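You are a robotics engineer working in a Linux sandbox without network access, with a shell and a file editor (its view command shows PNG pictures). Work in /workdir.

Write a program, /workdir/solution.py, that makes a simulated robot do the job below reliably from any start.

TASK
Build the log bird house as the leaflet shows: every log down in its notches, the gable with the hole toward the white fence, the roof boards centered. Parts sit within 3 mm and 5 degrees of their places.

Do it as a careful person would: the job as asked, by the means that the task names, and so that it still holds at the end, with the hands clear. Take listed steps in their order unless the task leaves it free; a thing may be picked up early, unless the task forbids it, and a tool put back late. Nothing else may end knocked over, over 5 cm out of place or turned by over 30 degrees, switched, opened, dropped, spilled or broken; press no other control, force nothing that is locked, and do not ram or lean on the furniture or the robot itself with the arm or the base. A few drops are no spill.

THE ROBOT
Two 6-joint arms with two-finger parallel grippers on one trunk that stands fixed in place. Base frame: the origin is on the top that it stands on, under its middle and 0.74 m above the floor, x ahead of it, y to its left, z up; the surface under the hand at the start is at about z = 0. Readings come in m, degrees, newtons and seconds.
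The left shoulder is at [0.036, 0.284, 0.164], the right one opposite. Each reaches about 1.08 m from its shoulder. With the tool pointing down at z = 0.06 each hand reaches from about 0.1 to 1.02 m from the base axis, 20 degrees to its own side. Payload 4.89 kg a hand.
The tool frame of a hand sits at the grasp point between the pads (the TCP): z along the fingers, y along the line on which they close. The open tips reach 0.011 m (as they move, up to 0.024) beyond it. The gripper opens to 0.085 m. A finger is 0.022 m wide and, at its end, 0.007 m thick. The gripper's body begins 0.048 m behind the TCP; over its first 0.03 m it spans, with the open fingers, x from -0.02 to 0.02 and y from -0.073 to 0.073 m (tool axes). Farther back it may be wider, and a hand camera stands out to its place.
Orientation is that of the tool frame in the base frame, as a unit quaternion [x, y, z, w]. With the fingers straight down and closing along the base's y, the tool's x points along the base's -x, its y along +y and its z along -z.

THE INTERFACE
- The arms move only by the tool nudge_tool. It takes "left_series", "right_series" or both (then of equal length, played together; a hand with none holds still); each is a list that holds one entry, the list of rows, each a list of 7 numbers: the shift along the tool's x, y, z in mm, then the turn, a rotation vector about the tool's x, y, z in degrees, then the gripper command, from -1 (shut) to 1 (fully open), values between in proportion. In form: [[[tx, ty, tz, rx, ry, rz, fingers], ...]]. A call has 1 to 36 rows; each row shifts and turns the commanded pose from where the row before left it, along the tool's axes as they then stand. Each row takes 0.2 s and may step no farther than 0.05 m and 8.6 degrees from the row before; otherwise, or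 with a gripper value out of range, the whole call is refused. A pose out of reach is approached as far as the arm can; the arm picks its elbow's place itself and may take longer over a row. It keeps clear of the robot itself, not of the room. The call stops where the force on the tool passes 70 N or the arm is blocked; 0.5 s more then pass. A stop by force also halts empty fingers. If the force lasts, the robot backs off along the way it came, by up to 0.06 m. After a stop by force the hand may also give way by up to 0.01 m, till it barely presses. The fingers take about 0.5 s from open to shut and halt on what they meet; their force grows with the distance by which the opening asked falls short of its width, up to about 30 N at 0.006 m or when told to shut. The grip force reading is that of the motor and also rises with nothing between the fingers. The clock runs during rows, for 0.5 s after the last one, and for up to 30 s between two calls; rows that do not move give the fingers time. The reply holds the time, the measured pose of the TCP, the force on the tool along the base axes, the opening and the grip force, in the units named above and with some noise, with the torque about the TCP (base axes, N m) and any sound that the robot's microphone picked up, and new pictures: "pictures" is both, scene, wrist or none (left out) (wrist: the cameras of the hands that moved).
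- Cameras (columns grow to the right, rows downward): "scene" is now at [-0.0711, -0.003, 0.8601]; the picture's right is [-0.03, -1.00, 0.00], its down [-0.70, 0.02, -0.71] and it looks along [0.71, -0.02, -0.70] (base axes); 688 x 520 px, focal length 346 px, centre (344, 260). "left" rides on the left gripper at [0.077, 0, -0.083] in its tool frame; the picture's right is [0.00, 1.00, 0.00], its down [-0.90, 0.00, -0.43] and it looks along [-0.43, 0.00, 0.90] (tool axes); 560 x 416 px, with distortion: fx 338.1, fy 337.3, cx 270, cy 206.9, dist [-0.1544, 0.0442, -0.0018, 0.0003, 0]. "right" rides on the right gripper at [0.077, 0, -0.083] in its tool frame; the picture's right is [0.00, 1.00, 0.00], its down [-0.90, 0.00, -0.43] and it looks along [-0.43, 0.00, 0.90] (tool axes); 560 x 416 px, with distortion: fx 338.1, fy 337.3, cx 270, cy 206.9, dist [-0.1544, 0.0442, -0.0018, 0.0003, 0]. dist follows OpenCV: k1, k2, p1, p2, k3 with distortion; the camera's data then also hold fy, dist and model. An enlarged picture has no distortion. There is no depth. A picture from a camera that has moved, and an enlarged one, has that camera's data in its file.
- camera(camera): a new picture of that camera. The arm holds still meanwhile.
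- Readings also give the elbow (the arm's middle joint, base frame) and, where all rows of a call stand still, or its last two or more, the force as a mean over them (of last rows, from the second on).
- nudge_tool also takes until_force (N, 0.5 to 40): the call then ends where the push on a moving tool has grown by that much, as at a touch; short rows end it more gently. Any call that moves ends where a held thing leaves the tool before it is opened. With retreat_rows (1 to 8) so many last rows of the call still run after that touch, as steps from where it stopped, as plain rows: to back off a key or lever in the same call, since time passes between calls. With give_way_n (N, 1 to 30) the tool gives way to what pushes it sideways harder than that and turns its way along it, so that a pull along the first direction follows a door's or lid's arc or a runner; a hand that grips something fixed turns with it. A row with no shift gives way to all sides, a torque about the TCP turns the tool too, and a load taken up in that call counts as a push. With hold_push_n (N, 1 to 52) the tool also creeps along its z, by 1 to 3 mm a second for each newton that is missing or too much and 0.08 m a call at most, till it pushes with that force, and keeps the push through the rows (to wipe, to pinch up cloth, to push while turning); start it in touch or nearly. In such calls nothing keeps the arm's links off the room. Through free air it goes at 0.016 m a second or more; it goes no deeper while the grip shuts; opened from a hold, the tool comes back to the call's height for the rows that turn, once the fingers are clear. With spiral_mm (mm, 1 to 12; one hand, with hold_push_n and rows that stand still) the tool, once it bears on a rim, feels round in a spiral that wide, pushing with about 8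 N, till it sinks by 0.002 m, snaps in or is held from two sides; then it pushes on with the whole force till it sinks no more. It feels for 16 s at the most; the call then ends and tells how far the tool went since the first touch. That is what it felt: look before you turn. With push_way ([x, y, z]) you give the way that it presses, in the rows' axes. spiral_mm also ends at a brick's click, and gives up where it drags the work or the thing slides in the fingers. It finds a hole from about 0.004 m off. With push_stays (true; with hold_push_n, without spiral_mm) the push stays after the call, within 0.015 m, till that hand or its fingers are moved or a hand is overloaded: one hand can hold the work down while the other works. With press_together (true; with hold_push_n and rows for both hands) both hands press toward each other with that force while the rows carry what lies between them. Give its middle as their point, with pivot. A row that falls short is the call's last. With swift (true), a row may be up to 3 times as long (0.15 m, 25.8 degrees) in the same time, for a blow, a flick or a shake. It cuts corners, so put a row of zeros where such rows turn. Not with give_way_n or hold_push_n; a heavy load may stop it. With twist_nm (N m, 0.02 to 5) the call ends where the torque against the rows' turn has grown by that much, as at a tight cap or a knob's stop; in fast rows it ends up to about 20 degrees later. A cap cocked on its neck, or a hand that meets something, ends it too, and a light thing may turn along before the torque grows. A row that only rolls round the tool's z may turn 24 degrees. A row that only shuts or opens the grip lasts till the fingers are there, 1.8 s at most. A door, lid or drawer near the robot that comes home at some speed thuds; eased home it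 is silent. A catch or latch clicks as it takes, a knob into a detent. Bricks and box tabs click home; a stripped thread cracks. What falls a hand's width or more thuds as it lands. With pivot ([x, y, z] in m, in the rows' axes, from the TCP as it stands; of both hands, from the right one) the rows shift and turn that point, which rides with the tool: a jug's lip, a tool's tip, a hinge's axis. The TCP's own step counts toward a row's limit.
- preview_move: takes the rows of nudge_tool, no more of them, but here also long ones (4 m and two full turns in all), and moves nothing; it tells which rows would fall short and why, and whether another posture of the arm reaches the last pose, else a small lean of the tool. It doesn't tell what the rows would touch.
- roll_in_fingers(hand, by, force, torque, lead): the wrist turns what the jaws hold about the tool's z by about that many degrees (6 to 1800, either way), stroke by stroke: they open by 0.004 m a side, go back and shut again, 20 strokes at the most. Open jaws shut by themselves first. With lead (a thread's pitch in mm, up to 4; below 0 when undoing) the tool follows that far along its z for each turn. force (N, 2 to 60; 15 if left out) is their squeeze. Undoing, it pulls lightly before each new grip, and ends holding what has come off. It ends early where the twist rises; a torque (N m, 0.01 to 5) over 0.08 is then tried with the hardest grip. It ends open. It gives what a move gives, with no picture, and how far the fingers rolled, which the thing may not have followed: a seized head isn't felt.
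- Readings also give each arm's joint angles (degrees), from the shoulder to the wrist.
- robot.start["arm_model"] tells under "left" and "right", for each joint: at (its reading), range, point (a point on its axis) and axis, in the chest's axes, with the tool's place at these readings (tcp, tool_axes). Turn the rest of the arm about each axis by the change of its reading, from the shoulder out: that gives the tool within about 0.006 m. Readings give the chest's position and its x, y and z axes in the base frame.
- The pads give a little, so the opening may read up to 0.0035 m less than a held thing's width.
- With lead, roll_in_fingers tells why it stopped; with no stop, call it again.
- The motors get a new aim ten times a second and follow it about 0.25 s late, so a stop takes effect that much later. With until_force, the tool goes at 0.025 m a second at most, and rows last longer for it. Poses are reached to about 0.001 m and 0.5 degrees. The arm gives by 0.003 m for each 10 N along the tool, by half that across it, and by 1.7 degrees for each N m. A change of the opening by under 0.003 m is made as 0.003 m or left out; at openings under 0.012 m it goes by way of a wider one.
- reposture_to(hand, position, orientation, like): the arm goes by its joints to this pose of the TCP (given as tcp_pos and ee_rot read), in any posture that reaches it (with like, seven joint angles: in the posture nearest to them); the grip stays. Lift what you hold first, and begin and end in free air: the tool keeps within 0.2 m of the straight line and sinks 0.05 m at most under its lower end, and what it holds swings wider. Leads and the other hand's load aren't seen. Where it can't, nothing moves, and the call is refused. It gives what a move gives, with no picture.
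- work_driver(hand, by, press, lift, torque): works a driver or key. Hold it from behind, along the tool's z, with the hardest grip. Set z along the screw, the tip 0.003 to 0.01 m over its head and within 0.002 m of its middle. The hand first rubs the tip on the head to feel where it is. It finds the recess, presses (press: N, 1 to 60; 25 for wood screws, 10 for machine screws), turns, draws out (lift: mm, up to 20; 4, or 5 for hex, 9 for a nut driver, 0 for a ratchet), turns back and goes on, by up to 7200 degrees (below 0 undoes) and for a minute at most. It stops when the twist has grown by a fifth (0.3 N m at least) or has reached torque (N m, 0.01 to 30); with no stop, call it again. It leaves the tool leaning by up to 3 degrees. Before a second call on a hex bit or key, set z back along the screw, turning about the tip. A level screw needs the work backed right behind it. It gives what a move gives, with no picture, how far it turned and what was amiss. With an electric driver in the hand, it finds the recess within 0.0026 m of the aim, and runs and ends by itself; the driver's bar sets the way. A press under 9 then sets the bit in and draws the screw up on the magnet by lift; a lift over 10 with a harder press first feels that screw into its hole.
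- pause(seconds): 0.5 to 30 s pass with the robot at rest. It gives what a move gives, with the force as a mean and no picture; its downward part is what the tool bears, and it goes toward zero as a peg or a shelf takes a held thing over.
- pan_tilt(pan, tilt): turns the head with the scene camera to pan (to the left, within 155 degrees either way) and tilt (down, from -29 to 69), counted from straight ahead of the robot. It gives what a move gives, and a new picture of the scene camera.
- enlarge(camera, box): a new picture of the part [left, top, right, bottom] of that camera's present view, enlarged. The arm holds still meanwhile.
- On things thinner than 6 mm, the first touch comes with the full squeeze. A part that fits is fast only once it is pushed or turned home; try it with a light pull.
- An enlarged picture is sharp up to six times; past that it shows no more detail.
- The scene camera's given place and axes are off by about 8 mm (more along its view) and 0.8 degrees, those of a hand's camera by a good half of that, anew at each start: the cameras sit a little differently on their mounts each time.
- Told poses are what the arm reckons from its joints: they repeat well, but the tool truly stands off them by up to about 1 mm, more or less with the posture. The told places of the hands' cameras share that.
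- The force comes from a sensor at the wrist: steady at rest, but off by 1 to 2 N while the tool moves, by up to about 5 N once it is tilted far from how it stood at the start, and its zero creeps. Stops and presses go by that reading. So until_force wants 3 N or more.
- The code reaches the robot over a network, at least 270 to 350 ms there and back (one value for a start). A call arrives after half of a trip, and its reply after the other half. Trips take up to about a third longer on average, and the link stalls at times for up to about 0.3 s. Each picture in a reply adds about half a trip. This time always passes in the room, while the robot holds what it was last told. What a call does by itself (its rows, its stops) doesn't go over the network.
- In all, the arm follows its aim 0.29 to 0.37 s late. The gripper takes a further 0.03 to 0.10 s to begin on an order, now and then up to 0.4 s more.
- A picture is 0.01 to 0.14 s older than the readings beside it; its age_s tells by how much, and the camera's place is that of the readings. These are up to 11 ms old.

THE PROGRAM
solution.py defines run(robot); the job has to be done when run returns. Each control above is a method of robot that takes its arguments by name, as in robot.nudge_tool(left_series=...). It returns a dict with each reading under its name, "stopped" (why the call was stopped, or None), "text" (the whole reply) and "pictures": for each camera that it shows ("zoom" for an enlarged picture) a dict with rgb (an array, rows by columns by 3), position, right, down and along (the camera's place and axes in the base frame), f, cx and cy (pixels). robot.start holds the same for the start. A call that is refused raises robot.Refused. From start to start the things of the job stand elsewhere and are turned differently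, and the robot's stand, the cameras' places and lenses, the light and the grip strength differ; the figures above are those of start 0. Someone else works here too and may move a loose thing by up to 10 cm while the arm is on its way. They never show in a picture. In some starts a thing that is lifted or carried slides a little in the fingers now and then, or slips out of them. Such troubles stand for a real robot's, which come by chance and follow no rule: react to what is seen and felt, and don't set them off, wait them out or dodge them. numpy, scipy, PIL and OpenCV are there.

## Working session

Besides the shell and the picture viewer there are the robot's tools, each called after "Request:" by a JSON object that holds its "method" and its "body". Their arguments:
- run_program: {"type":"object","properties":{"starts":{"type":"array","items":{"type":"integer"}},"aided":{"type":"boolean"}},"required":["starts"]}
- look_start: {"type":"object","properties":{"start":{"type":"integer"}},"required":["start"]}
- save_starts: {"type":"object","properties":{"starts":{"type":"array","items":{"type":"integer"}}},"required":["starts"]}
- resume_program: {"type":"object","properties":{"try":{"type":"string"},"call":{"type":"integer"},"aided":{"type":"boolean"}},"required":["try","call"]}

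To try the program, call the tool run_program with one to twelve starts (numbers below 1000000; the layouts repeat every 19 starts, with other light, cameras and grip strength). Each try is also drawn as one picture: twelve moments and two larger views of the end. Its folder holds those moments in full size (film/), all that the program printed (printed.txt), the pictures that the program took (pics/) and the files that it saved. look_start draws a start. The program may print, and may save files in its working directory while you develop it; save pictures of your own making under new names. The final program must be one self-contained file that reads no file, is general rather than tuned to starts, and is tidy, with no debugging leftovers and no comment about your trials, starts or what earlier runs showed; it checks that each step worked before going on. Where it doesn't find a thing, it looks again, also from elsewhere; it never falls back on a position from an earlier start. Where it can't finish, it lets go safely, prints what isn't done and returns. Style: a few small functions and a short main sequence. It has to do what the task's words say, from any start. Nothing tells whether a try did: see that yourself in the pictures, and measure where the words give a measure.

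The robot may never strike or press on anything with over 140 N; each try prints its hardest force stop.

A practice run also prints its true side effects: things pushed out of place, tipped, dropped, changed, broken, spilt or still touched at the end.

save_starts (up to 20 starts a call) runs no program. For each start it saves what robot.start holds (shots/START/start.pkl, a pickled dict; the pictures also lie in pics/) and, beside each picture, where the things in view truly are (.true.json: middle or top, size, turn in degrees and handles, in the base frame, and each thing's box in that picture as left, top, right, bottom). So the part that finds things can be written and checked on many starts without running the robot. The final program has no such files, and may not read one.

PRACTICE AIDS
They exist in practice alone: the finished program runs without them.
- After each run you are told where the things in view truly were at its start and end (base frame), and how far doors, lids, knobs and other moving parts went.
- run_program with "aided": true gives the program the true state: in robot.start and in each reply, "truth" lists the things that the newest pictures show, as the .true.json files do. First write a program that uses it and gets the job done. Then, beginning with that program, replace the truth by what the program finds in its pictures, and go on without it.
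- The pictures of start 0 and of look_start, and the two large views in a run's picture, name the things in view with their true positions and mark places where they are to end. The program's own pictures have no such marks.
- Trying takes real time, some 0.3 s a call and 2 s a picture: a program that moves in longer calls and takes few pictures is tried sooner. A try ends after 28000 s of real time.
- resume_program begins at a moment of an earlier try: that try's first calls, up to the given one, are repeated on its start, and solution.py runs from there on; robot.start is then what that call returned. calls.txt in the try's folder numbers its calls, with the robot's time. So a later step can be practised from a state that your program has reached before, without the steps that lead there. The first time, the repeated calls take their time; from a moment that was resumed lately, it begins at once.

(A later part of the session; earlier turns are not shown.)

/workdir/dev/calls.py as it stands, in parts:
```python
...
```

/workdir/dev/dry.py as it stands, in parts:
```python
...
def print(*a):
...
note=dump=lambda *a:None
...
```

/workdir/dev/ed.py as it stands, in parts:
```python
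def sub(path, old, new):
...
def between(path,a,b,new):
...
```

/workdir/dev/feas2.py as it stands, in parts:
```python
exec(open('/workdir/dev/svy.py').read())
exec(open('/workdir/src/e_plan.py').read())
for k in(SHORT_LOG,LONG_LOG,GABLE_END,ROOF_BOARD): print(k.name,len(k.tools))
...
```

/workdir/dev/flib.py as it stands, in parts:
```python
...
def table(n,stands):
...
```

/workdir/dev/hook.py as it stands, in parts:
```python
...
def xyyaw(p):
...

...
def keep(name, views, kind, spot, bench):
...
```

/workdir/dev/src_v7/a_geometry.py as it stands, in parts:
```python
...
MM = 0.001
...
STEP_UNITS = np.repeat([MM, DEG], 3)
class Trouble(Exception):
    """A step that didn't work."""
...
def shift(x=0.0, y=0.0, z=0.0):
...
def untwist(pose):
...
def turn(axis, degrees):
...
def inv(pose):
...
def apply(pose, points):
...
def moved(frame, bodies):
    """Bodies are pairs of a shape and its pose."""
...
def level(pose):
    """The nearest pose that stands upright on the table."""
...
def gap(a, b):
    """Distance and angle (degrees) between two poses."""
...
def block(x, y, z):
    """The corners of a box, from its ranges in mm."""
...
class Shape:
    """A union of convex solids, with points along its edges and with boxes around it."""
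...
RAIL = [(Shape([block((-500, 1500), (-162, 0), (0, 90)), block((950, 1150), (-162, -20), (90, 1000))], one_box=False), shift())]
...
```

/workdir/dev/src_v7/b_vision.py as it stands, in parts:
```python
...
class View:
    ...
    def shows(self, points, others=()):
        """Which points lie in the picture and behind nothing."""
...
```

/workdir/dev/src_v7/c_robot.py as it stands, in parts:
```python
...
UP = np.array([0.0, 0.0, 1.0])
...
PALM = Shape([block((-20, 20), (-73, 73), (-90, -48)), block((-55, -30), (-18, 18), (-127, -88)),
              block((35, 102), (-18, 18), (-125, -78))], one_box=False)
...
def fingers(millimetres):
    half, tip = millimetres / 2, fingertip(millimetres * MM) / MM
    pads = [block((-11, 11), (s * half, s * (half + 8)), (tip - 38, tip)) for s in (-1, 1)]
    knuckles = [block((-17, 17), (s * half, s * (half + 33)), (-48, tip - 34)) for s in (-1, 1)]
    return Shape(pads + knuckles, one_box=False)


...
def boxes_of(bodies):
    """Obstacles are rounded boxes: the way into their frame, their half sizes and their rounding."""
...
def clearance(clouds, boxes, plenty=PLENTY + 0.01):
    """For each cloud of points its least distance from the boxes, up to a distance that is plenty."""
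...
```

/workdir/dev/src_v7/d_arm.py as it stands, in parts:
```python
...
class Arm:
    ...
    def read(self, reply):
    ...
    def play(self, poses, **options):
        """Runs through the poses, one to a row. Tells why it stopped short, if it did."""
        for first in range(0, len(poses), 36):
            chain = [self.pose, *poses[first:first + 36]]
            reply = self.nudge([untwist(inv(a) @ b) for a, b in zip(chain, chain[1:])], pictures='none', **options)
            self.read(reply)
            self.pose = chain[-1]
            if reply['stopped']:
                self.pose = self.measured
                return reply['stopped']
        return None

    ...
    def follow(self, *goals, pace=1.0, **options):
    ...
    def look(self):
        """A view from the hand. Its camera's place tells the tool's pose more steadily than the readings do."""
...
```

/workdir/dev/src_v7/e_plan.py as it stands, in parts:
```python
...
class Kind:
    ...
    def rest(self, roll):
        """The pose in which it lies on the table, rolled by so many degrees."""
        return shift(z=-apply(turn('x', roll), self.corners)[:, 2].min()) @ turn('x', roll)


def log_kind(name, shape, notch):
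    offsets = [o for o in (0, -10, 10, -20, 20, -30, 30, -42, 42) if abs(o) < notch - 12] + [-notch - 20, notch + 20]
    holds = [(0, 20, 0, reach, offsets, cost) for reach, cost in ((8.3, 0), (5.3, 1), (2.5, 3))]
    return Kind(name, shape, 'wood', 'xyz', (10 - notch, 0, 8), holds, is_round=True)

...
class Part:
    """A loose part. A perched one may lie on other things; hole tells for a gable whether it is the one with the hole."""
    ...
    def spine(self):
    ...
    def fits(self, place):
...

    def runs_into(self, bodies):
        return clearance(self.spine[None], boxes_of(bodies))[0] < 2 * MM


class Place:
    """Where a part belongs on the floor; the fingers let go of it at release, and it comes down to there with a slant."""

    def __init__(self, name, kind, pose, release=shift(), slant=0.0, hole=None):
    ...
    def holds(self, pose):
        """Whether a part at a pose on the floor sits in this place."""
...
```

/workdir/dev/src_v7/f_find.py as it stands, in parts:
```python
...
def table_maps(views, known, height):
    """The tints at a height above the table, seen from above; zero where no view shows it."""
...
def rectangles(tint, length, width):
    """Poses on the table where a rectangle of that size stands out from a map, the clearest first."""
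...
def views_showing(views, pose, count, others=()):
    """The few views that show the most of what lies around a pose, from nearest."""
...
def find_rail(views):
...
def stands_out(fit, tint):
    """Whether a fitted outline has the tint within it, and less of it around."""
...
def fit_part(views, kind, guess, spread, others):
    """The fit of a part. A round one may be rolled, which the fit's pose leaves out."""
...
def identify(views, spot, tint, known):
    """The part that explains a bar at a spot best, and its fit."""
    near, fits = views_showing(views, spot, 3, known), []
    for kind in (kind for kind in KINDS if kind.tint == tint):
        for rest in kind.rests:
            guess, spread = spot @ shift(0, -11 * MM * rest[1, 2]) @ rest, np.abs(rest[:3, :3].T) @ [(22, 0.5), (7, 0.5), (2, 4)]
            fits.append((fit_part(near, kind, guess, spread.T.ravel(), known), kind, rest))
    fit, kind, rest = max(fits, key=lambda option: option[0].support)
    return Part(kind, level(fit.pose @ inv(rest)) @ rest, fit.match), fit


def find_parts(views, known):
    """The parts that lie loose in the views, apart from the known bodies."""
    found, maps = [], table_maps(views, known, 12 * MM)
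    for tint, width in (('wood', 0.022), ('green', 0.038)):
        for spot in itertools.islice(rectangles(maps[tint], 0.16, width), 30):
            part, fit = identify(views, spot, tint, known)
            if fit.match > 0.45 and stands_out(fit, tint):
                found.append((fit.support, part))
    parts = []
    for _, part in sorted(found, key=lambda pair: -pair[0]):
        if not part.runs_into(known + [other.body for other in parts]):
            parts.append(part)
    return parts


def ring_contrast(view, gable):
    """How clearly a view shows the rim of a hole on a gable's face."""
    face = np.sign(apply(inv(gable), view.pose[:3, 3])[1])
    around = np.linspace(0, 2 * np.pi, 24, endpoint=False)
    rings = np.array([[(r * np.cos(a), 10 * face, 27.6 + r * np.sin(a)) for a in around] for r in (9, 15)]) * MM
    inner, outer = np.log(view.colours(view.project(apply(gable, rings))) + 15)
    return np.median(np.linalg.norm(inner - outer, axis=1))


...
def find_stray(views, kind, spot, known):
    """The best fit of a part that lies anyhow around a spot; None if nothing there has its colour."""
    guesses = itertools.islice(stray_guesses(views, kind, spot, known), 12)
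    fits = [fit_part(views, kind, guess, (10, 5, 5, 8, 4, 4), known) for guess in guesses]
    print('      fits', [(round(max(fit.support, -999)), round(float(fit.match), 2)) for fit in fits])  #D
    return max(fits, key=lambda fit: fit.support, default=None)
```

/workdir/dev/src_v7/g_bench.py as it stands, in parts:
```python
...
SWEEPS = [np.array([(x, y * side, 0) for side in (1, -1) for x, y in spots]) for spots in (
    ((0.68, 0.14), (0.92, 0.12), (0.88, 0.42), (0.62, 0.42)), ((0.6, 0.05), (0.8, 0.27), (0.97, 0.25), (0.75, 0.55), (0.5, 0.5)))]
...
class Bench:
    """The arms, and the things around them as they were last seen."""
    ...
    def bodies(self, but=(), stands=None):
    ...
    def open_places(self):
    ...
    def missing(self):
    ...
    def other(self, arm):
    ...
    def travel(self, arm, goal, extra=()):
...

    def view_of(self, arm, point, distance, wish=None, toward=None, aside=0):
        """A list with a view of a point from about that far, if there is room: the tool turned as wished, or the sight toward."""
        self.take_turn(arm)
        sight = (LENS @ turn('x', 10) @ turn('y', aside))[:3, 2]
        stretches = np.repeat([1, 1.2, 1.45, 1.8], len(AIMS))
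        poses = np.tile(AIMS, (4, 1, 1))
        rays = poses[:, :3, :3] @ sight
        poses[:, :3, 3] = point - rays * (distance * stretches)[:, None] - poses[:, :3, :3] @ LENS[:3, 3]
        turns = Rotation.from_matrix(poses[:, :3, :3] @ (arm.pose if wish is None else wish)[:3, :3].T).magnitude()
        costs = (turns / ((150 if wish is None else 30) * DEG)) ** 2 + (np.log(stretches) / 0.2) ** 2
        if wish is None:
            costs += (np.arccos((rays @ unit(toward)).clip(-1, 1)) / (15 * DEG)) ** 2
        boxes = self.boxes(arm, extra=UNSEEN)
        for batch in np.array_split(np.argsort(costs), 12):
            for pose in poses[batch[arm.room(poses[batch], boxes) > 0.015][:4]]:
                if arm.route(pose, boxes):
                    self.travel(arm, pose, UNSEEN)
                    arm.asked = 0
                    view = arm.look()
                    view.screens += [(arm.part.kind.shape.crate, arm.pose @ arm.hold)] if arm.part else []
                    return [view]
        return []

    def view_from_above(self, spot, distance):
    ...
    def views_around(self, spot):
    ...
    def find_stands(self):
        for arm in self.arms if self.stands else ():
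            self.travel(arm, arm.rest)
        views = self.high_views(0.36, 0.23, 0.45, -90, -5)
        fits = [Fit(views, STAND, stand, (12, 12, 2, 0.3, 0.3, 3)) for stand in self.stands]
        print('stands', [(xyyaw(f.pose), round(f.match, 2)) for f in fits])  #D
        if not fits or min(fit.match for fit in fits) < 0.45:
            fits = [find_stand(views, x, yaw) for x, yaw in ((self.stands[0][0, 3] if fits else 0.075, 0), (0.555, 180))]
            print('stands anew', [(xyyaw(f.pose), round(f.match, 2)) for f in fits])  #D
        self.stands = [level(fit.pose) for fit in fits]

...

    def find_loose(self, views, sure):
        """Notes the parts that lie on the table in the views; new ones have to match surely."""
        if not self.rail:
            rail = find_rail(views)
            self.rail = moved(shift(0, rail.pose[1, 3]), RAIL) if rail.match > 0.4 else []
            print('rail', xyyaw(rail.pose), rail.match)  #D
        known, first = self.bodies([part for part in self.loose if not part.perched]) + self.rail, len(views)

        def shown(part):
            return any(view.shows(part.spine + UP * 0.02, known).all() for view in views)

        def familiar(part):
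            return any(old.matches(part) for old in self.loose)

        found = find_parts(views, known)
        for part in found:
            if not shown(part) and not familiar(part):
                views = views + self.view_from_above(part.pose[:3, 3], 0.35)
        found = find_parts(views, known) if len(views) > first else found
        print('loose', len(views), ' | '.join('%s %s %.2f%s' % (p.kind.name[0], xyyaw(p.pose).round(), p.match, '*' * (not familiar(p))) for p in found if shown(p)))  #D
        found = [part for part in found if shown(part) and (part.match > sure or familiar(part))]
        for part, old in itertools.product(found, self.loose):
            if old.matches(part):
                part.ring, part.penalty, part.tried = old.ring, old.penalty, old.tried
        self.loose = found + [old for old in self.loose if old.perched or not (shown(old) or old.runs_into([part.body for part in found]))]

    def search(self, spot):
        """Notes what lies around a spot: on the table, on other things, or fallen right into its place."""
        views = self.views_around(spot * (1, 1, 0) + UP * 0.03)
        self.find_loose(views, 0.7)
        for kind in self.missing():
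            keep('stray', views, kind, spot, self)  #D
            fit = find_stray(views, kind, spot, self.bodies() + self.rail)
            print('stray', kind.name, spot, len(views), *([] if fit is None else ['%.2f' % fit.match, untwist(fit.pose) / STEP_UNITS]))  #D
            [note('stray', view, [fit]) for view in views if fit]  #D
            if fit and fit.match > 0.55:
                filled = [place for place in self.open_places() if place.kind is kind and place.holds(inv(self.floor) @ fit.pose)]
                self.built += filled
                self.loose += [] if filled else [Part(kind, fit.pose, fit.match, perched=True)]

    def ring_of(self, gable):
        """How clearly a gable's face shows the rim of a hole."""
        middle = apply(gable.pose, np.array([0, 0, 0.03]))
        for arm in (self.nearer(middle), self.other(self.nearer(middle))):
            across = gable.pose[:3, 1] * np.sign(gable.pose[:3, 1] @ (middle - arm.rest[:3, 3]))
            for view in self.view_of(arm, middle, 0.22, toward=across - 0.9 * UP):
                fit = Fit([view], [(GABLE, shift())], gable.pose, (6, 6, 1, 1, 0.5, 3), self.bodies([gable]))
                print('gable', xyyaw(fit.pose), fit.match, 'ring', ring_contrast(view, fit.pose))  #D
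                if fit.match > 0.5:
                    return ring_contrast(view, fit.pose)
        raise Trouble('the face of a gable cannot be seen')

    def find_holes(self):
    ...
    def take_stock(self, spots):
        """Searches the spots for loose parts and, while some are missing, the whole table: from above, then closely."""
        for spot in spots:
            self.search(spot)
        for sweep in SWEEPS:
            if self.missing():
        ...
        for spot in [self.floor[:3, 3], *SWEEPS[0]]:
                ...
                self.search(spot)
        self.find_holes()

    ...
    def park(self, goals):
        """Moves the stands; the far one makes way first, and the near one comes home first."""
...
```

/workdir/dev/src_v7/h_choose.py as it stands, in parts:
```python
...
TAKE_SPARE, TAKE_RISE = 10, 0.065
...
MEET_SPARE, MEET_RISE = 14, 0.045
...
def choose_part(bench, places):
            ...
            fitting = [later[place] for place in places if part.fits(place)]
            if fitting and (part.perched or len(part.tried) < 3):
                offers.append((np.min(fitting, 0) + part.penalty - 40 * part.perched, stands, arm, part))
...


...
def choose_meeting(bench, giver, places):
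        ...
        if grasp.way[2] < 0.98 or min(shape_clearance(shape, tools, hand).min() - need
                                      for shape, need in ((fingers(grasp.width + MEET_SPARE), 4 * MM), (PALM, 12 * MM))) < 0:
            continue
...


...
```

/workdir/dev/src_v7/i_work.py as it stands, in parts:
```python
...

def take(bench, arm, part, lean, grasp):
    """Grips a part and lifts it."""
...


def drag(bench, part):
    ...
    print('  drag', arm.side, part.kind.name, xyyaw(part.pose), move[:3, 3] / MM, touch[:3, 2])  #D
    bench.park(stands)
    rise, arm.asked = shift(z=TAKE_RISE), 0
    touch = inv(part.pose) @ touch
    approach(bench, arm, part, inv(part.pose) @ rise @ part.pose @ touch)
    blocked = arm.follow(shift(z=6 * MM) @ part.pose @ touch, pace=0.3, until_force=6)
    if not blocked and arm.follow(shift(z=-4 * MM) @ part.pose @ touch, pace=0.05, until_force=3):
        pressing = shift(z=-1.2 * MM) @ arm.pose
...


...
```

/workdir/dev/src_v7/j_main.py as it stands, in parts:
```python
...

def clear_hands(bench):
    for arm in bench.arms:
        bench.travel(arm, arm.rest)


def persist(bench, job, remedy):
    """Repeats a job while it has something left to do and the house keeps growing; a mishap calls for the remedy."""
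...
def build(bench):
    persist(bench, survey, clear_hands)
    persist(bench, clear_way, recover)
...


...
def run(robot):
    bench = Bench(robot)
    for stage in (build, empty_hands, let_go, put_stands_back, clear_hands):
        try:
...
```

```bash
cd /workdir && python3 dev/calls.py 020_start40 724 736 t | cut -c1-260; grep -n "call 732" -B12 -A6 runs/020_start40/out.txt | grep -v guess | cut -c1-200
```

```text
724 left rows 1 g -0.41 goal [799.  62. 159.] at [799.  62. 159.] z [-0.04 -0.57 -0.82] y [-1.    0.08 -0.  ] w 0.0252 F [1.4, -0.5, -0.4]
      ["left joints allow a turn about the tool's z of: [260.0, -80.0]"]
725 left rows 36 g -1.00 goal [768. -45. 220.] at [768. -46. 220.] z [ 0.55  0.05 -0.83] y [ 0.69 -0.59  0.42] w 0.0199 F [-1.0, 0.0, -0.3]
      ["left joints allow a turn about the tool's z of: [70.0, -270.0]"]
726 left rows 12 g -1.00 goal [762. -67. 112.] at [761. -66. 112.] z [ 0.62  0.17 -0.76] y [ 0.26 -0.97 -0.  ] w 0.0199 F [-0.9, -0.6, -0.3]
      ["left joints allow a turn about the tool's z of: [30.0, -310.0]"]
727 left rows 1 g -1.00 goal [761. -66. 112.] at [761. -66. 112.] z [ 0.62  0.17 -0.77] y [ 0.26 -0.97 -0.  ] w 0.0199 F [-0.8, -0.5, -0.2]
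      ["left joints allow a turn about the tool's z of: [30.0, -310.0]"]
728 left rows 13 g -1.00 goal [837.  91. 277.] at [837.  91. 277.] z [ 0.13 -0.23 -0.97] y [ 0.48 -0.84  0.26] w 0.0199 F [-0.1, -0.1, 0.0]
      ["left joints allow a turn about the tool's z of: [30.0, -310.0]"]
729 left rows 1 g -1.00 goal [837.  91. 277.] at [837.  91. 277.] z [ 0.13 -0.23 -0.97] y [ 0.48 -0.84  0.26] w 0.0199 F [0.4, 0.3, 0.0]
      ["left joints allow a turn about the tool's z of: [30.0, -310.0]"]
730 left rows 8 g -1.00 goal [752. -27. 253.] at [752. -27. 253.] z [ 0.46  0.29 -0.84] y [ 0.77 -0.59  0.22] w 0.0199 F [-1.0, -0.3, 0.1]
      ["left joints allow a turn about the tool's z of: [70.0, -270.0]"]
731 left rows 1 g -1.00 goal [752. -27. 253.] at [752. -27. 253.] z [ 0.46  0.29 -0.84] y [ 0.77 -0.59  0.22] w 0.0199 F [-0.8, -0.6, -0.2]
      ["left joints allow a turn about the tool's z of: [70.0, -270.0]"]
732 left rows 21 g -1.00 goal [480. 280. 500.] at [556. 195. 430.] z [ 0.14  0.08 -0.99] y [0.62 0.77 0.15] w 0.0 F [-0.4, -0.7, 0.2]
      ["left joints allow a turn about the tool's z of: [140.0, -200.0]", 'heard: thud', 'stopped in row 15 (left hand): the held thing left the tool; the commanded pose is now the measured one']
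733 left rows 17 g -1.00 goal [836.  91. 277.] at [836.  91. 277.] z [ 0.13 -0.22 -0.97] y [ 0.49 -0.84  0.26] w 0.0 F [0.1, 0.2, 0.5]
      ["left joints allow a turn about the tool's z of: [30.0, -310.0]"]
734 left rows 1 g -1.00 goal [836.  91. 277.] at [836.  91. 278.] z [ 0.13 -0.22 -0.97] y [ 0.49 -0.84  0.26] w 0.0 F [0.3, 0.1, 0.5]
      ["left joints allow a turn about the tool's z of: [30.0, -310.0]"]
735 left rows 8 g -1.00 goal [753. -27. 253.] at [752. -27. 252.] z [ 0.47  0.29 -0.83] y [ 0.77 -0.59  0.23] w 0.0 F [-1.4, -0.4, 0.5]
      ["left joints allow a turn about the tool's z of: [70.0, -270.0]"]
736 left rows 1 g -1.00 goal [752. -27. 252.] at [752. -27. 252.] z [ 0.47  0.29 -0.83] y [ 0.77 -0.6   0.23] w 0.0 F [-1.2, -0.6, 0.2]
      ["left joints allow a turn about the tool's z of: [70.0, -270.0]"]
420-    house 0.81 [856.8  32.7 175. ] [ 0.51 -0.12  0.05]
421-    held 0.89 w 19.9 [ 0.2  -0.02  0.27 -0.   -0.01  0.02] [55. 48. 45. 18.]
422-    house 0.81 [856.8  32.8 175. ] [ 0.53 -0.18  0.1 ]
423-    down None short 2.2 [ 1.3 -0.1 -0.1]
424-    home short 1.0 [ 1.4 -0.7  2.3]
425-    house 0.82 [857.   32.6 175. ] [ 0.45 -0.11  0.04]
426-    seated 0.88 [ 0.29 -0.41  0.4   0.03 -0.04  0.22] 80 73
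427-ridge log call 724
428-  none 
429-  drag left long log [839.8 -70.2  -4.6] [-30.48 -25.91  -0.  ] [ 0.62  0.17 -0.77]
430-    match 0.48 [ 0.96 -0.23 -0.01 -0.    0.    0.48]
431-Looking again: the long log is not where it was.
432:  [call 732 t=2095.1] heard: thud | stopped in row 15 (left hand): the held thing left the tool; the commanded pose is now the measured one
433-Looking again: the left arm did not get through (stopped in row 15 (left hand): the held thing left the tool; the commanded pose is now the measured one).
434-house again 3 1 0.70 [857.2  32.4 174.9]
435-loose 4 l [840. -71.  -5.] 0.76*
436-    seated 0.37 [ 1.4   5.17  0.16  0.24 -0.33 -0.2 ] -122 -68
437-    seated 0.76 [ 0.01  0.02  0.42 -0.08  0.07  0.11] 171 173
438-Looking again: the gable with the hole does not sit in its place.
```

```bash
cd /workdir && python3 dev/calls.py 020_start48 380 390 | cut -c1-230; sed -n 240,256p runs/020_start48/out.txt | cut -c1-200; ls runs/020_start48/pics | sed -n '1,3p'; ls runs/020_start48/pics | awk -F_ '$1>=380 && $1<=392' | tr '\n' ' '
```

```text
380 left rows 11 g -1.00 goal [702. 130. 260.] at [702. 130. 261.] z [-0.25  0.   -0.97] y [0. 1. 0.] w 0.0 F [0.1, -1.2, 0.2]
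381 left rows 1 g -1.00 goal [702. 130. 261.] at [702. 130. 261.] z [-0.25  0.   -0.97] y [0. 1. 0.] w 0.0 F [0.1, -1.1, 0.2]
382 left rows 11 g -1.00 goal [480. 281. 500.] at [481. 280. 501.] z [-0.01 -0.01 -1.  ] y [-0.01  1.   -0.01] w 0.0 F [0.0, -1.0, -0.1]
383 right rows 14 g -0.29 goal [ 809. -290.   91.] at [ 808. -292.   92.] z [-0.  0. -1.] y [ 0.02  1.   -0.  ] w 0.0299 F [-0.9, 1.5, 0.1]
384 right rows 1 g -0.29 goal [ 808. -292.   92.] at [ 810. -292.   92.] z [-0.  0. -1.] y [ 0.02  1.   -0.  ] w 0.0299 F [-0.9, 1.4, 0.0]
385 right rows 2 g -0.29 goal [ 809. -292.   92.] at [ 808. -292.   93.] z [-0.  0. -1.] y [ 0.02  1.   -0.  ] w 0.0299 F [-0.7, 1.1, 0.1]
386 right rows 7 g -0.29 goal [ 808. -292.   28.] at [ 809. -292.   28.] z [-0.  0. -1.] y [ 0.02  1.   -0.  ] w 0.0299 F [-0.1, 1.1, 0.1]
387 right rows 1 g -1.00 goal [ 809. -292.   28.] at [ 809. -292.   28.] z [-0.  0. -1.] y [ 0.02  1.   -0.  ] w 0.0201 F [0.1, 1.0, -0.1]
388 right rows 5 g -1.00 goal [ 809. -292.   93.] at [ 809. -292.   40.] z [ 0.  0. -1.] y [0.02 1.   0.  ] w 0.0219 F [-0.7, 1.0, -0.2]
389 right rows 1 g -1.00 goal [ 809. -292.   40.] at [ 810. -292.   45.] z [ 0.  0. -1.] y [0.02 1.   0.  ] w 0.0 F [-3.0, 1.9, 11.1]
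390 right rows 15 g -1.00 goal [ 480. -280.  500.] at [ 763. -290.  103.] z [ 0.01  0.   -1.  ] y [0.02 1.   0.  ] w 0.0 F [0.9, 0.9, -0.5]
Looking again: test drop.
house again 3 1 0.73 [700.6 -74.4  -4.6]
loose 4 l [ 809. -292.   -1.] 0.78* | g [655. 299.  38.] 0.90 | l [ 997. -120.   69.] 0.78 | g [638. 140. -60.] 0.88
    seated 0.71 [ 0.24  0.22  0.16 -0.01  0.    0.3 ] 117 117
    seated 0.75 [-0.27 -0.22 -0.02 -0.02 -0.02  0.16] 126 128
long log in layer 3 call 381
  cost 0.0 
  take right long log [ 809.3 -292.2   -1.4] +0/+0 lean 0
    match 0.92 [-0.46  0.34  0.59 -0.   -0.01 -0.01]
    width 20.1 None
  [call 388 t=1068.5] stopped in row 4 (right hand): the force on the tool passed its limit at 70 N (the readings are from after the stop); the commanded pose is now the measured one
Looking again: the part slipped out of the right hand.
  [call 390 t=1071.6] stopped in row 3 (right hand): the held thing left the tool; the commanded pose is now the measured one
Looking again: the right arm did not get through (stopped in row 3 (right hand): the held thing left the tool; the commanded pose is now the measured one).
house again 3 1 0.73 [700.5 -74.5  -4.6]
loose 3 l [ 806. -292.   -1.] 0.80*
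    seated 0.69 [0.27 0.22 0.03 0.01 0.02 0.3 ] 104 104
000_left.json
000_left.png
000_right.json
381_right.json 381_right.png 383_right.json 383_right.png 385_right.json 385_right.png 388_left.json 388_left.png 
```

```bash
cd /workdir && cat dev/ed.py dev/dryall.sh dev/dry.py
```

```text
def sub(path, old, new):
    p='/workdir/src/'+path; s=open(p).read(); assert s.count(old)==1,(path,old,s.count(old)); open(p,'w').write(s.replace(old,new))
def between(path,a,b,new):
    p='/workdir/src/'+path; s=open(p).read(); i=s.index(a); j=s.index(b,i) if b else len(s); open(p,'w').write(s[:i]+new+s[j:])
#!/bin/bash
export OMP_NUM_THREADS=1
python3 dev/dry.py 0 2 4 6 8 10 12 14 16 18 > v/dry_a.txt 2>&1 &
python3 dev/dry.py 1 3 5 7 9 11 13 15 17 > v/dry_b.txt 2>&1
wait; sort -n v/dry_a.txt v/dry_b.txt
# kinematic dry run of the planner: python3 dev/dry.py [-v] layouts...
import sys; sys.path.insert(0,'/workdir/dev')
from lib import *
import json, types, builtins
exec(source('j'))
exec('def xyyaw'+open('/workdir/dev/hook.py').read().split('def xyyaw')[1].split('_notes')[0])
def truth(n): return json.load(open(f'/workdir/shots/{n%19}/pics/000_scene.true.json'))['things']
def floor_of(n):
    fl=truth(n)[0]; return shift(*fl['centre'][:2])@turn('z',fl['yaw']-90)@shift(-0.0175)
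CB={0:.031,1:.04,2:.03,3:.03,4:-.02,5:.027,6:.03,7:.045,8:.097,9:-.017,10:-.09,11:-.08}
LF={0:(563,58,-171.5),1:(554,-58,176),2:(572,69,174),3:(554,-60,180),4:(554,-45,174),5:(566,-62,176),6:(539,68,177),7:(541,113,180),8:(557,42,-175),9:(563,-14,-177),10:(563,-120,-178),11:(555,-40,-177)}
BOARDS=pickle.load(open('/workdir/dev/boards.pkl','rb'))
V='-v' in sys.argv; LOG=[]
def print(*a):
    t=' '.join(map(str,a)); LOG.append(t)
    if V and not t.startswith(('    ','stand opt')): builtins.print(t)
note=dump=lambda *a:None
ROBOT=types.SimpleNamespace(_n=0); ROWS=[0]
def play(self,poses,**o):
    if len(poses): self.pose=self.measured=poses[-1]
    ROWS[0]+=len(poses)+5; self.force=0
    if self.asked>0: self.width=self.asked
    elif not self.part and not getattr(self,'got',0): self.width=0
Arm.play=play
def grip(self,opening):
    self.asked=opening; self.got=opening==0; self.width=opening or 0.003
Arm.grip=grip
Arm.look=lambda self: None
class Fit:
    def __init__(s,views,bodies,guess,*a): s.pose=guess; s.match=1; s.support=10; s.outlines=[1]
stands_out=lambda *a: True
def close_on(arm,grasp,tool):
    arm.follow(tool); arm.asked=0; arm.width=grasp.width*MM; arm.got=1
see_hold=lambda arm,fresh=False: None
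see_house=lambda *a: None
Bench.sits=lambda *a: True
Bench.find_house=lambda self: [v for v in self.views_around(apply(self.floor, UP * 0.05))]
Arm.look=lambda self: types.SimpleNamespace(screens=[])
def find_stands(self):
    for arm in self.arms: self.travel(arm,arm.rest)
Bench.find_stands=find_stands
_set_down=set_down
def set_down(bench,arm):
    part=arm.part; keep=[]
    global choose_spot
    cs=choose_spot
    def wrap(*a): keep.append(cs(*a)); return keep[0]
    choose_spot=wrap
    try: r=_set_down(bench,arm)
    finally: choose_spot=cs
    part.pose=keep[0]; part.penalty=0; part.tried=[]; bench.loose.append(part); return r
_drag=drag
def drag(bench,part):
    global choose_drag
    cd=choose_drag; keep=[]
    def wrap(*a): keep.append(cd(*a)); return keep[0]
    choose_drag=wrap
    try: _drag(bench,part)
    finally: choose_drag=cd
    part.pose=keep[0][3]@part.pose
Bench.take_stock=lambda self,spots: None
def make(n):
    st=pickle.load(open(f'/workdir/shots/{n}/start.pkl','rb'))
    b=Bench(types.SimpleNamespace(start=st)); b.floor=floor_of(n)
    lf=LF.get(n,(555,0,180)); b.stands=[shift(.066,CB.get(n,0.03)),shift(lf[0]*MM,lf[1]*MM)@turn('z',lf[2])]; b.homes=list(b.stands)
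    b.rail=moved(shift(0,-0.62),RAIL)
    for t in truth(n)[1:]:
        k=SHORT_LOG if 'short' in t['name'] else LONG_LOG if 'long' in t['name'] else GABLE_END
        p=Part(k,shift(*t['centre'][:2])@turn('z',t['yaw'])@k.rests[0],1); b.loose.append(p)
        if k is GABLE_END: p.hole='entrance' in t['name']
    for x,y,yaw in BOARDS[n]:
        g=[shift((x+dx)*MM,(y+dy)*MM)@turn('z',yaw+da)@ROOF_BOARD.rests[0] for dx in (0,-10,10,-20,20) for dy in (0,-6,6,-12,12) for da in (0,-3,3)][:1 if x>1000 else None]
        c=shape_clearance(BOARD,np.array(g),boxes_of(b.bodies()))
        b.loose.append(Part(ROOF_BOARD,g[np.argmax(c.clip(None,0.018))],1))
    for a in b.arms: a.pose=a.measured=a.rest
    return b
if __name__=='__main__':
  for n in [int(a) for a in sys.argv[1:] if a!='-v']:
    b=make(n); LOG.clear(); ROWS[0]=0; t0=time.time(); end='ok'
    try:
        persist(b,clear_way,recover); persist(b,fill,recover)
        empty_hands(b); put_stands_back(b); clear_hands(b)
    except Trouble as e: end='FAIL '+str(e)
    costs=[float(l.split()[1]) for l in LOG if l.startswith('  cost')]
    builtins.print(n,end,'built',len(b.built),'carries',sum(l.startswith('stand opt') for l in LOG),'setdowns',sum('set down' in l for l in LOG),'handovers',sum('hand over' in l for l in LOG),
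      'drags',sum(l.startswith('  drag') for l in LOG),'leans',sum(l.startswith('  take') and not l.endswith('lean 0') for l in LOG),'rows %ds'%(ROWS[0]*.2),'cpu %ds'%(time.time()-t0),'near',[l.split()[1][0]+l.split()[-1] for l in LOG if l.startswith('  near') and float(l.split()[-1])>2],'costs',np.round(costs).astype(int),set(l for l in LOG if l.startswith('Looking')),flush=True)
```

```bash
cd /workdir && grep -h "^    match" runs/01[789]*/out.txt runs/020*/out.txt | awk '{print $2}' | sort -n | awk '$1<0.72' | tr '\n' ' '; echo; grep -h -B4 "hand over" runs/01[789]*/out.txt runs/020*/out.txt | grep "take\|hand over" | grep -A1 gable | cut -c1-100
```

```text
0.00 0.00 0.00 0.00 0.00 0.00 0.00 0.00 0.00 0.00 0.00 0.00 0.00 0.00 0.00 0.00 0.00 0.00 0.00 0.00 0.00 0.00 0.00 0.00 0.00 0.00 0.00 0.00 0.00 0.00 0.00 0.00 0.00 0.00 0.00 0.00 0.00 0.00 0.00 0.00 0.06 0.07 0.07 0.07 0.15 0.19 0.20 0.31 0.36 0.47 0.47 0.48 0.48 0.49 0.49 0.49 0.49 0.49 0.49 0.50 0.53 0.56 0.60 0.61 0.66 0.67 0.67 0.67 0.67 0.67 0.68 0.68 0.68 0.68 0.68 0.69 0.69 0.69 0.69 0.70 0.70 0.70 0.71 0.71 
```

```bash
cd /workdir && grep -B1 -A3 "^    match 0\.\(3[0-9]\|4[0-9]\|5[0-9]\|6[01]\)" runs/01[789]*/out.txt runs/020*/out.txt | grep -v guess | cut -c6-150 | grep -v "^$" | awk '/match/{m=$0} {print}' | grep "take\|drag\|match\|width\|Looking" | head -70; grep -h "hand over" runs/0*/out.txt | sort | uniq -c | sort -rn | head -20
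```

```text
017_start11/out.txt-  take right long log [ 910.8 -403.9    2.3] +0/+0 lean 0
017_start11/out.txt:    match 0.47 [ 0.35  0.66  0.03 -0.01  0.01 -0.08]
017_start11/out.txt-Looking again: the long log is not where it was.
017_start11/out.txt-  take right long log [ 910.7 -404.9    2.3] +0/+0 lean 0
017_start11/out.txt:    match 0.49 [ 0.3   1.52 -0.08 -0.01  0.01 -0.03]
017_start11/out.txt-Looking again: the long log is not where it was.
017_start11/out.txt-  take right long log [ 910.7 -405.     2.2] +0/+0 lean 0
017_start11/out.txt:    match 0.49 [ 0.14  1.91 -0.05 -0.01  0.01 -0.07]
017_start11/out.txt-Looking again: the long log is not where it was.
017_start11/out.txt-  take right long log [ 910.9 -404.3    2.5] +0/+0 lean 0
017_start11/out.txt:    match 0.48 [ 0.04 -0.62 -0.07  0.01  0.01 -0.1 ]
017_start11/out.txt-Looking again: the long log is not where it was.
017_start11/out.txt-  take right long log [ 910.6 -404.7    2.3] +0/+0 lean 0
017_start11/out.txt:    match 0.49 [ 0.35  1.45 -0.04 -0.01  0.01 -0.09]
017_start11/out.txt-Looking again: the long log is not where it was.
017_start11/out.txt-  take right long log [ 910.6 -404.5    2.2] +0/+0 lean 0
017_start11/out.txt:    match 0.49 [ 0.24  1.11  0.03 -0.01  0.01 -0.03]
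017_start11/out.txt-Looking again: the long log is not where it was.
017_start11/out.txt-  take right long log [ 910.5 -404.7    2.4] +0/+0 lean 0
017_start11/out.txt:    match 0.49 [ 0.6   1.4  -0.03 -0.01  0.01 -0.17]
017_start11/out.txt-Looking again: the long log is not where it was.
017_start11/out.txt-  take right long log [ 910.8 -404.6    2.3] +0/+0 lean 0
017_start11/out.txt:    match 0.49 [ 0.31  1.48  0.01 -0.01  0.   -0.03]
017_start11/out.txt-Looking again: the long log is not where it was.
017_start11/out.txt-  take right long log [ 910.7 -404.7    2.2] +0/+0 lean 0
017_start11/out.txt:    match 0.50 [ 0.4  -0.18 -0.04  0.01  0.01  0.15]
017_start11/out.txt-    width 21.6 None
019_start21/out.txt-  take right short log [549.7  24.5  81.5] +20/+45 lean 0
019_start21/out.txt:    match 0.60 [-1.02 -2.99 -0.05  0.    0.    0.14]
019_start21/out.txt-    width 22.0 None
019_start29/out.txt-  take right roof board [ 689.6 -153.   175.5] -10/+16 lean 0
019_start29/out.txt:    match 0.36 [ 9.43  4.65 -0.08  0.26 -0.62 -0.23]
019_start29/out.txt-Looking again: the roof board is not where it was.
020_start40/out.txt-  drag left long log [839.8 -70.2  -4.6] [-30.48 -25.91  -0.  ] [ 0.62  0.17 -0.77]
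020_start40/out.txt:    match 0.48 [ 0.96 -0.23 -0.01 -0.    0.    0.48]
020_start40/out.txt-Looking again: the long log is not where it was.
020_start40/out.txt-Looking again: the left arm did not get through (stopped in row 15 (left hand): the held thing left the tool; the commanded p
020_start40/out.txt-  take right long log [835.5 -69.9 175.6] -80/-8 lean 14
020_start40/out.txt:    match 0.61 [-0.67  1.06 -3.51  0.01  0.56  0.29]
020_start40/out.txt-    width 29.5 stopped in row 7 (right hand): the force on the tool changed by as much as was asked; the commanded pose now l
020_start40/out.txt-Looking again: the right hand missed its part.
020_start42/out.txt-  take left roof board [843.4 199.6   3.2] -60/-16 lean 0
020_start42/out.txt:    match 0.56 [ 1.98  1.3   0.22 -0.01 -0.01  0.04]
020_start42/out.txt-    width 38.9 None
020_start44/out.txt-  take left gable [709.3 119.5  24.6] +0/+16/r-90 lean 0
020_start44/out.txt:    match 0.53 [ 0.75 -4.    0.26 -0.09 -0.15 -1.35]
020_start44/out.txt-    width 70.0 stopped in row 4 (left hand): the force on the tool changed by as much as was asked; the commanded pose now li
020_start44/out.txt-Looking again: the left hand missed its part.
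020_start45/out.txt-  drag left roof board [892.1 227.    4.4] [-30.37  26.03  -0.  ] [ 0.09  0.15 -0.98]
020_start45/out.txt:    match 0.31 [ 5.85 -3.56  1.31 -1.2   0.49 -0.03]
020_start45/out.txt-Looking again: the roof board is not where it was.
020_start47/out.txt-  drag left roof board [622.9  88.6 123.6] [33.32 22.13  0.  ] [ 0.17  0.04 -0.98]
020_start47/out.txt:    match 0.47 [ 0.39 -0.56 -2.41 -0.23 -0.23 -0.12]
020_start47/out.txt-Looking again: the roof board is not where it was.
      6   hand over right [ 0.61 -0.01  0.1 ] +30/+25
      4   hand over right [ 0.61 -0.02  0.09] +24/+25
      3   hand over right [ 0.61 -0.01  0.1 ] +20/+45
      2   hand over right [ 0.61 -0.01  0.1 ] +30/+35
      2   hand over right [ 0.61 -0.01  0.1 ] +20/+35
      2   hand over left [0.61 0.01 0.1 ] +30/+45
      2   hand over left [0.61 0.01 0.1 ] +30/+25
      1   hand over right [0.62 0.   0.19] -20/+8
      1   hand over right [0.62 0.   0.19] -20/+0
      1   hand over right [0.62 0.   0.11] -20/+0
      1   hand over right [0.62 0.   0.1 ] +10/+35
      1   hand over right [0.61 0.01 0.1 ] +0/+0
      1   hand over right [0.6  0.02 0.09] +0/+0
      1   hand over right [ 0.72 -0.01  0.11] +30/+35
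      1   hand over right [ 0.69 -0.01  0.19] +20/+25
      1   hand over right [ 0.69 -0.    0.19] +10/+25
      1   hand over right [ 0.63 -0.01  0.18] +20/+45
      1   hand over right [ 0.63 -0.    0.11] -30/-8
      1   hand over right [ 0.62 -0.02  0.17] +24/+25
      1   hand over right [ 0.62 -0.02  0.09] +24/+25
```

```bash
cd /workdir && cat > /tmp/e1.py <<'E'
exec(open('/workdir/dev/ed.py').read())
sub('c_robot.py', """    pads = [block((-11, 11), (s * half, s * (half + 8)), (tip - 38, tip)) for s in (-1, 1)]
    knuckles = [block((-17, 17), (s * half, s * (half + 33)), (-48, tip - 34)) for s in (-1, 1)]
    return Shape(pads + knuckles, one_box=False)
""", """    pieces = (11, 8, 0, 10), (14, 13, 10, 22), (14, 19, 22, 34), (17, 33, 34, tip + 48)
    return Shape([block((-broad, broad), (s * half, s * (half + thick)), (tip - near, tip - far))
                  for broad, thick, near, far in pieces for s in (-1, 1)], one_box=False)
""")
sub('d_arm.py', """            self.pose = chain[-1]
            if reply['stopped']:
                self.pose = self.measured
                return reply['stopped']
""", """            self.pose = self.measured if reply['stopped'] or gap(self.measured, chain[-1])[0] > 0.012 else chain[-1]
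            if reply['stopped']:
                return reply['stopped']
""")
sub('e_plan.py', """    def runs_into(self, bodies):
        return clearance(self.spine[None], boxes_of(bodies))[0] < 2 * MM
""", """    def runs_into(self, bodies):
        return clearance(self.spine[None], boxes_of(bodies))[0] < 2 * MM

    def might_be(self, other):
        \"\"\"Whether two notes can tell of one and the same part.\"\"\"
        return self.kind.tint == other.kind.tint and abs(self.pose[:3, 0] @ other.pose[:3, 0]) > 0.9 and self.runs_into([other.body])
""")
sub('e_plan.py', """        return shift(z=-apply(turn('x', roll), self.corners)[:, 2].min()) @ turn('x', roll)
""", """        return shift(z=-apply(turn('x', roll), self.corners)[:, 2].min()) @ turn('x', roll)

    def lying(self, pose):
        \"\"\"The nearest pose in which it lies on the table.\"\"\"
        rest = max(self.rests, key=lambda rest: rest[2, :3] @ pose[2, :3])
        return level(pose @ inv(rest)) @ rest
""")
sub('f_find.py', """            fits.append((fit_part(near, kind, guess, spread.T.ravel(), known), kind, rest))
    fit, kind, rest = max(fits, key=lambda option: option[0].support)
    return Part(kind, level(fit.pose @ inv(rest)) @ rest, fit.match), fit
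""", """            fits.append((fit_part(near, kind, guess, spread.T.ravel(), known), kind))
    fit, kind = max(fits, key=lambda option: option[0].support)
    return Part(kind, kind.lying(fit.pose), fit.match), fit
""")
between('f_find.py', 'def find_parts(', 'def ring_contrast', '''def find_parts(views, known):
    """What looks like parts on the table in the views, apart from the known bodies; the clearest first."""
    found, maps = [], table_maps(views, known, 12 * MM)
    for tint, width in (('wood', 0.022), ('green', 0.038)):
        for spot in itertools.islice(rectangles(maps[tint], 0.16, width), 30):
            part, fit = identify(views, spot, tint, known)
            if fit.match > 0.45 and stands_out(fit, tint) and not part.runs_into(known):
                found.append((fit.support, part))
    return [part for _, part in sorted(found, key=lambda pair: -pair[0])]


def find_again(views, part, others):
    """A part's pose as the views have it, or as it was noted if they don't show that place; None if it is gone."""
    spread = (8, 4, 2, 2, 1.5, 2) if part.perched else (22, 6, 0.5, 0.2, 0.1, 3)
    fit = fit_part(views, part.kind, part.pose, spread, others)
    if len(views) == 1: print('    match %.2f' % fit.match, untwist(inv(part.pose) @ fit.pose) / STEP_UNITS); note('take', views[0], [fit])  #D
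    if not fit.outlines:
        return part.pose
    return fit.pose if fit.match > 0.42 and (part.perched or stands_out(fit, part.kind.tint)) else None


''')
sub('f_find.py', """    return max(fits, key=lambda fit: fit.support, default=None)
""", """    middle = kind.spine * (1, 0, 0) + kind.corners.mean(0)
    possible = [fit for fit in fits if sum(shape.holds(apply(inv(pose) @ fit.pose, middle)).sum() for shape, pose in known) < 2]
    return max(possible, key=lambda fit: fit.support, default=None)
""")
between('g_bench.py', '    def find_loose(', '    def ring_of', '''    def find_loose(self, views, sure):
        """Notes the parts that lie on the table in the views; new ones have to match surely. Returns where some seem to cross."""
        if not self.rail:
            rail = find_rail(views)
            self.rail = moved(shift(0, rail.pose[1, 3]), RAIL) if rail.match > 0.4 else []
            print('rail', xyyaw(rail.pose), rail.match)  #D
        known, first = self.bodies(self.loose) + self.rail, len(views)

        def shown(part):
            return any(view.shows(part.spine + UP * 0.02, known).all() for view in views)

        def stays(old):
            return not shown(old) or find_again(views_showing(views, old.pose, 3, known), old, self.bodies([old])) is not None

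        found = find_parts(views, known)
        for part in found:
            if not shown(part) and not any(map(part.might_be, self.loose)):
                views = views + self.view_from_above(part.pose[:3, 3], 0.35)
        found = find_parts(views, known) if len(views) > first else found
        parts, heaps = list(filter(stays, self.loose)), []
        for part in filter(shown, found):
            twin = next(filter(part.matches, self.loose), None)
            others = [other for other in parts if other not in self.loose or not (other is twin or part.might_be(other))]
            if part.runs_into([other.body for other in others]):
                heaps += [] if any(map(part.might_be, parts)) or part.match < 0.55 else [part.pose[:3, 3]]
            elif twin or part.match > sure:
                parts = others + [part]
                if twin:
                    part.ring, part.penalty, part.tried = twin.ring, twin.penalty, twin.tried
        print('loose', len(views), ' | '.join('%s %s %.2f%s' % (p.kind.name[0], xyyaw(p.pose).round(), p.match, 'p' * p.perched + '=' * (p in self.loose) + '*' * (not any(map(p.matches, self.loose)))) for p in parts if shown(p)), 'gone', [xyyaw(p.pose).round() for p in self.loose if not any(map(p.matches, parts))], 'heaps', heaps)  #D
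        self.loose = parts
        return heaps

    def note_stray(self, kind, fit):
        """Notes a part that has fallen right into its place, onto other things or onto the table."""
        filled = [place for place in self.open_places() if place.kind is kind and place.holds(inv(self.floor) @ fit.pose)]
        flat, perched = Part(kind, kind.lying(fit.pose), fit.match), Part(kind, fit.pose, fit.match, perched=True)
        self.built += filled
        self.loose += [] if filled else [flat if abs(flat.spine - perched.spine).max() < 5 * MM else perched]

    def search(self, spot):
        """Notes what lies around a spot. Returns where parts seem to cross."""
        views = self.views_around(spot * (1, 1, 0) + UP * 0.03)
        heaps = self.find_loose(views, 0.7)
        for kind in self.missing():
            keep('stray', views, kind, spot, self)  #D
            fit = find_stray(views, kind, spot, self.bodies() + self.rail)
            print('stray', kind.name, spot, len(views), *([] if fit is None else ['%.2f' % fit.match, untwist(fit.pose) / STEP_UNITS]))  #D
            [note('stray', view, [fit]) for view in views if fit]  #D
            if fit and fit.match > 0.55:
                self.note_stray(kind, fit)
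        return heaps

''')
between('g_bench.py', '        for spot in spots:\n            self.search(spot)', '        self.find_holes()', '''        heaps = [heap for spot in spots for heap in self.search(spot)]
        for sweep in SWEEPS:
            if self.missing():
                heaps += self.find_loose([view for spot in sweep for view in self.view_from_above(spot, 0.45)], 0.45)
        for spot in [*heaps[:3], self.floor[:3, 3], *SWEEPS[0]]:
            if self.missing():
                self.search(spot)
''')
sub('h_choose.py', "if fitting and (part.perched or len(part.tried) < 3):", "if fitting and len(part.tried) < 3 + 2 * part.perched:")
sub('h_choose.py', "((fingers(grasp.width + MEET_SPARE), 4 * MM), (PALM, 12 * MM))", "((fingers(grasp.width + MEET_SPARE), 6 * MM), (PALM, 12 * MM))")
between('i_work.py', "    view = arm.look()\n    spread = (8, 4, 2", "def take(", '''    part.pose = find_again([arm.look()], part, bench.bodies([part]))
    if part.pose is None:
        bench.loose.remove(part)
        raise Trouble(f'the {part.kind.name} is not where it was')
    arm.follow(part.pose @ tool)


''')
sub('i_work.py', """    bench.park(stands)
    rise, arm.asked = shift(z=TAKE_RISE), 0
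""", """    bench.park(stands)
    bench.clear_hands()
    rise, arm.asked = shift(z=TAKE_RISE), 0
""")
sub('i_work.py', "arm.follow(shift(z=-4 * MM) @ part.pose @ touch", "arm.follow(shift(z=-7 * MM) @ part.pose @ touch")
sub('g_bench.py', """    def view_of(self""", """    def clear_hands(self):
        for arm in self.arms:
            self.travel(arm, arm.rest)

    def view_of(self""")
sub('g_bench.py', """        for arm in self.arms if self.stands else ():
            self.travel(arm, arm.rest)
""", """        if self.stands:
            self.clear_hands()
""")
sub('j_main.py', """def clear_hands(bench):
    for arm in bench.arms:
        bench.travel(arm, arm.rest)


""", "")
sub('j_main.py', "persist(bench, survey, clear_hands)", "persist(bench, survey, Bench.clear_hands)")
sub('j_main.py', "put_stands_back, clear_hands):", "put_stands_back, Bench.clear_hands):")
E
python3 /tmp/e1.py && sed -i 's/put_stands_back(b); clear_hands(b)/put_stands_back(b); b.clear_hands()/' dev/dry.py && python3 dev/names.py 2>&1 | tail -5; time bash dev/dryall.sh
```

```text
undefined ROBOT in fill
undefined ROBOT in _tagged
undefined ROBOT in keep
undefined ROBOT in run
undefined ROBOT in put
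0 ok built 19 carries 10 setdowns 0 handovers 0 drags 0 leans 0 rows 697s cpu 12s near ['l5.8', 'l16.9'] costs [2 4 4 6 0 0 0 0 0 1 0 0 0 5 5 2 7 0 6] set()
1 ok built 19 carries 4 setdowns 0 handovers 0 drags 0 leans 0 rows 555s cpu 9s near ['l20.2', 'l11.5'] costs [ 3  7  0  2  0  2  0  1  0  2  0  1  0  3  1  2 12  4  8] set()
2 ok built 19 carries 8 setdowns 0 handovers 0 drags 0 leans 0 rows 644s cpu 9s near ['l13.8', 'l23.8'] costs [ 3  5  0  6  0  2  0  3  0  2  0  3  0  2  1  2 10  0  6] set()
3 ok built 19 carries 10 setdowns 0 handovers 0 drags 2 leans 0 rows 725s cpu 12s near ['rinf'] costs [2 5 0 2 0 0 1 5 0 1 0 1 0 2 0 0 7 5 0] set()
4 ok built 19 carries 8 setdowns 1 handovers 0 drags 0 leans 1 rows 648s cpu 11s near ['l12.6', 'rinf', 'l12.6'] costs [0 2 5 0 0 0 0 0 0 7 0 0 0 1 0 0 5 0 3] set()
5 ok built 19 carries 8 setdowns 0 handovers 0 drags 0 leans 0 rows 667s cpu 10s near ['l3.5', 'l6.4'] costs [2 5 0 8 0 1 0 0 0 1 0 0 0 3 0 4 8 0 6] set()
6 ok built 19 carries 6 setdowns 0 handovers 0 drags 0 leans 0 rows 590s cpu 12s near ['l10.8'] costs [ 1  4  5  0  0  0  0  0  0  0  0  0  0  1  5  0 10  0  4] set()
7 ok built 19 carries 8 setdowns 0 handovers 0 drags 0 leans 0 rows 642s cpu 12s near ['l2.1'] costs [0 3 5 2 0 5 0 0 0 0 0 0 0 2 0 2 5 5 1] set()
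8 ok built 19 carries 8 setdowns 0 handovers 0 drags 0 leans 1 rows 678s cpu 11s near ['s2.3', 'l11.8', 'r3.5'] costs [ 0  5 12  3  0  1  0  5  0  2  0  1  0  2  0  6  1  0  2] set()
9 ok built 19 carries 8 setdowns 0 handovers 0 drags 0 leans 0 rows 639s cpu 10s near ['l7.7', 'l4.0'] costs [ 5  6  0  2  0  1  0  0  0  2  0  0  1  0  0  1 13  5  7] set()
10 ok built 19 carries 6 setdowns 0 handovers 0 drags 0 leans 0 rows 595s cpu 16s near ['s4.3'] costs [1 5 0 0 0 0 0 0 0 0 0 0 0 0 2 1 6 0 2] set()
11 ok built 19 carries 8 setdowns 1 handovers 0 drags 2 leans 1 rows 698s cpu 12s near ['s3.4', 'rinf'] costs [ 0  5  0  0  0  0  0  0  0  1  0  5  0  1  8  1 15  0  5  0] set()
12 ok built 19 carries 8 setdowns 0 handovers 0 drags 0 leans 0 rows 649s cpu 13s near ['l6.7'] costs [ 0  4 14  0  0  0  5  0  0  0  0  0  0  2  0  1  6  1  1] set()
13 ok built 19 carries 6 setdowns 0 handovers 0 drags 0 leans 0 rows 596s cpu 12s near ['l6.1', 'r3.5'] costs [1 4 1 5 0 0 0 0 0 0 0 0 1 4 0 2 1 4 7] set()
14 FAIL too many tries have failed built 14 carries 8 setdowns 0 handovers 0 drags 12 leans 1 rows 754s cpu 38s near ['s3.2', 'l9.5', 'linf', 'l6.2'] costs [2 5 5 5 0 0 2 5 0 1 0 5 0 5] set()
15 ok built 19 carries 12 setdowns 0 handovers 0 drags 0 leans 0 rows 736s cpu 10s near ['l8.4', 'l10.9'] costs [5 2 0 8 0 1 0 1 0 1 0 2 0 8 6 4 7 5 3] set()
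16 ok built 19 carries 8 setdowns 0 handovers 0 drags 0 leans 0 rows 640s cpu 13s near ['s3.2', 'l3.0'] costs [0 5 5 0 0 0 0 0 0 0 0 0 0 5 0 0 1 0 2] set()
17 ok built 19 carries 12 setdowns 0 handovers 0 drags 0 leans 0 rows 715s cpu 13s near ['l6.9', 'l7.7'] costs [3 5 5 6 0 1 0 0 0 1 0 0 0 5 5 0 7 5 1] set()
18 ok built 19 carries 16 setdowns 3 handovers 0 drags 0 leans 0 rows 880s cpu 14s near ['l11.9', 'l12.8'] costs [ 5  2  0  5  0 14  3  6  4  0 14  8  6  4  0  8  7  2 15  0  5  4] set()
real	2m33.095s
user	4m15.011s
sys	0m0.533s
```

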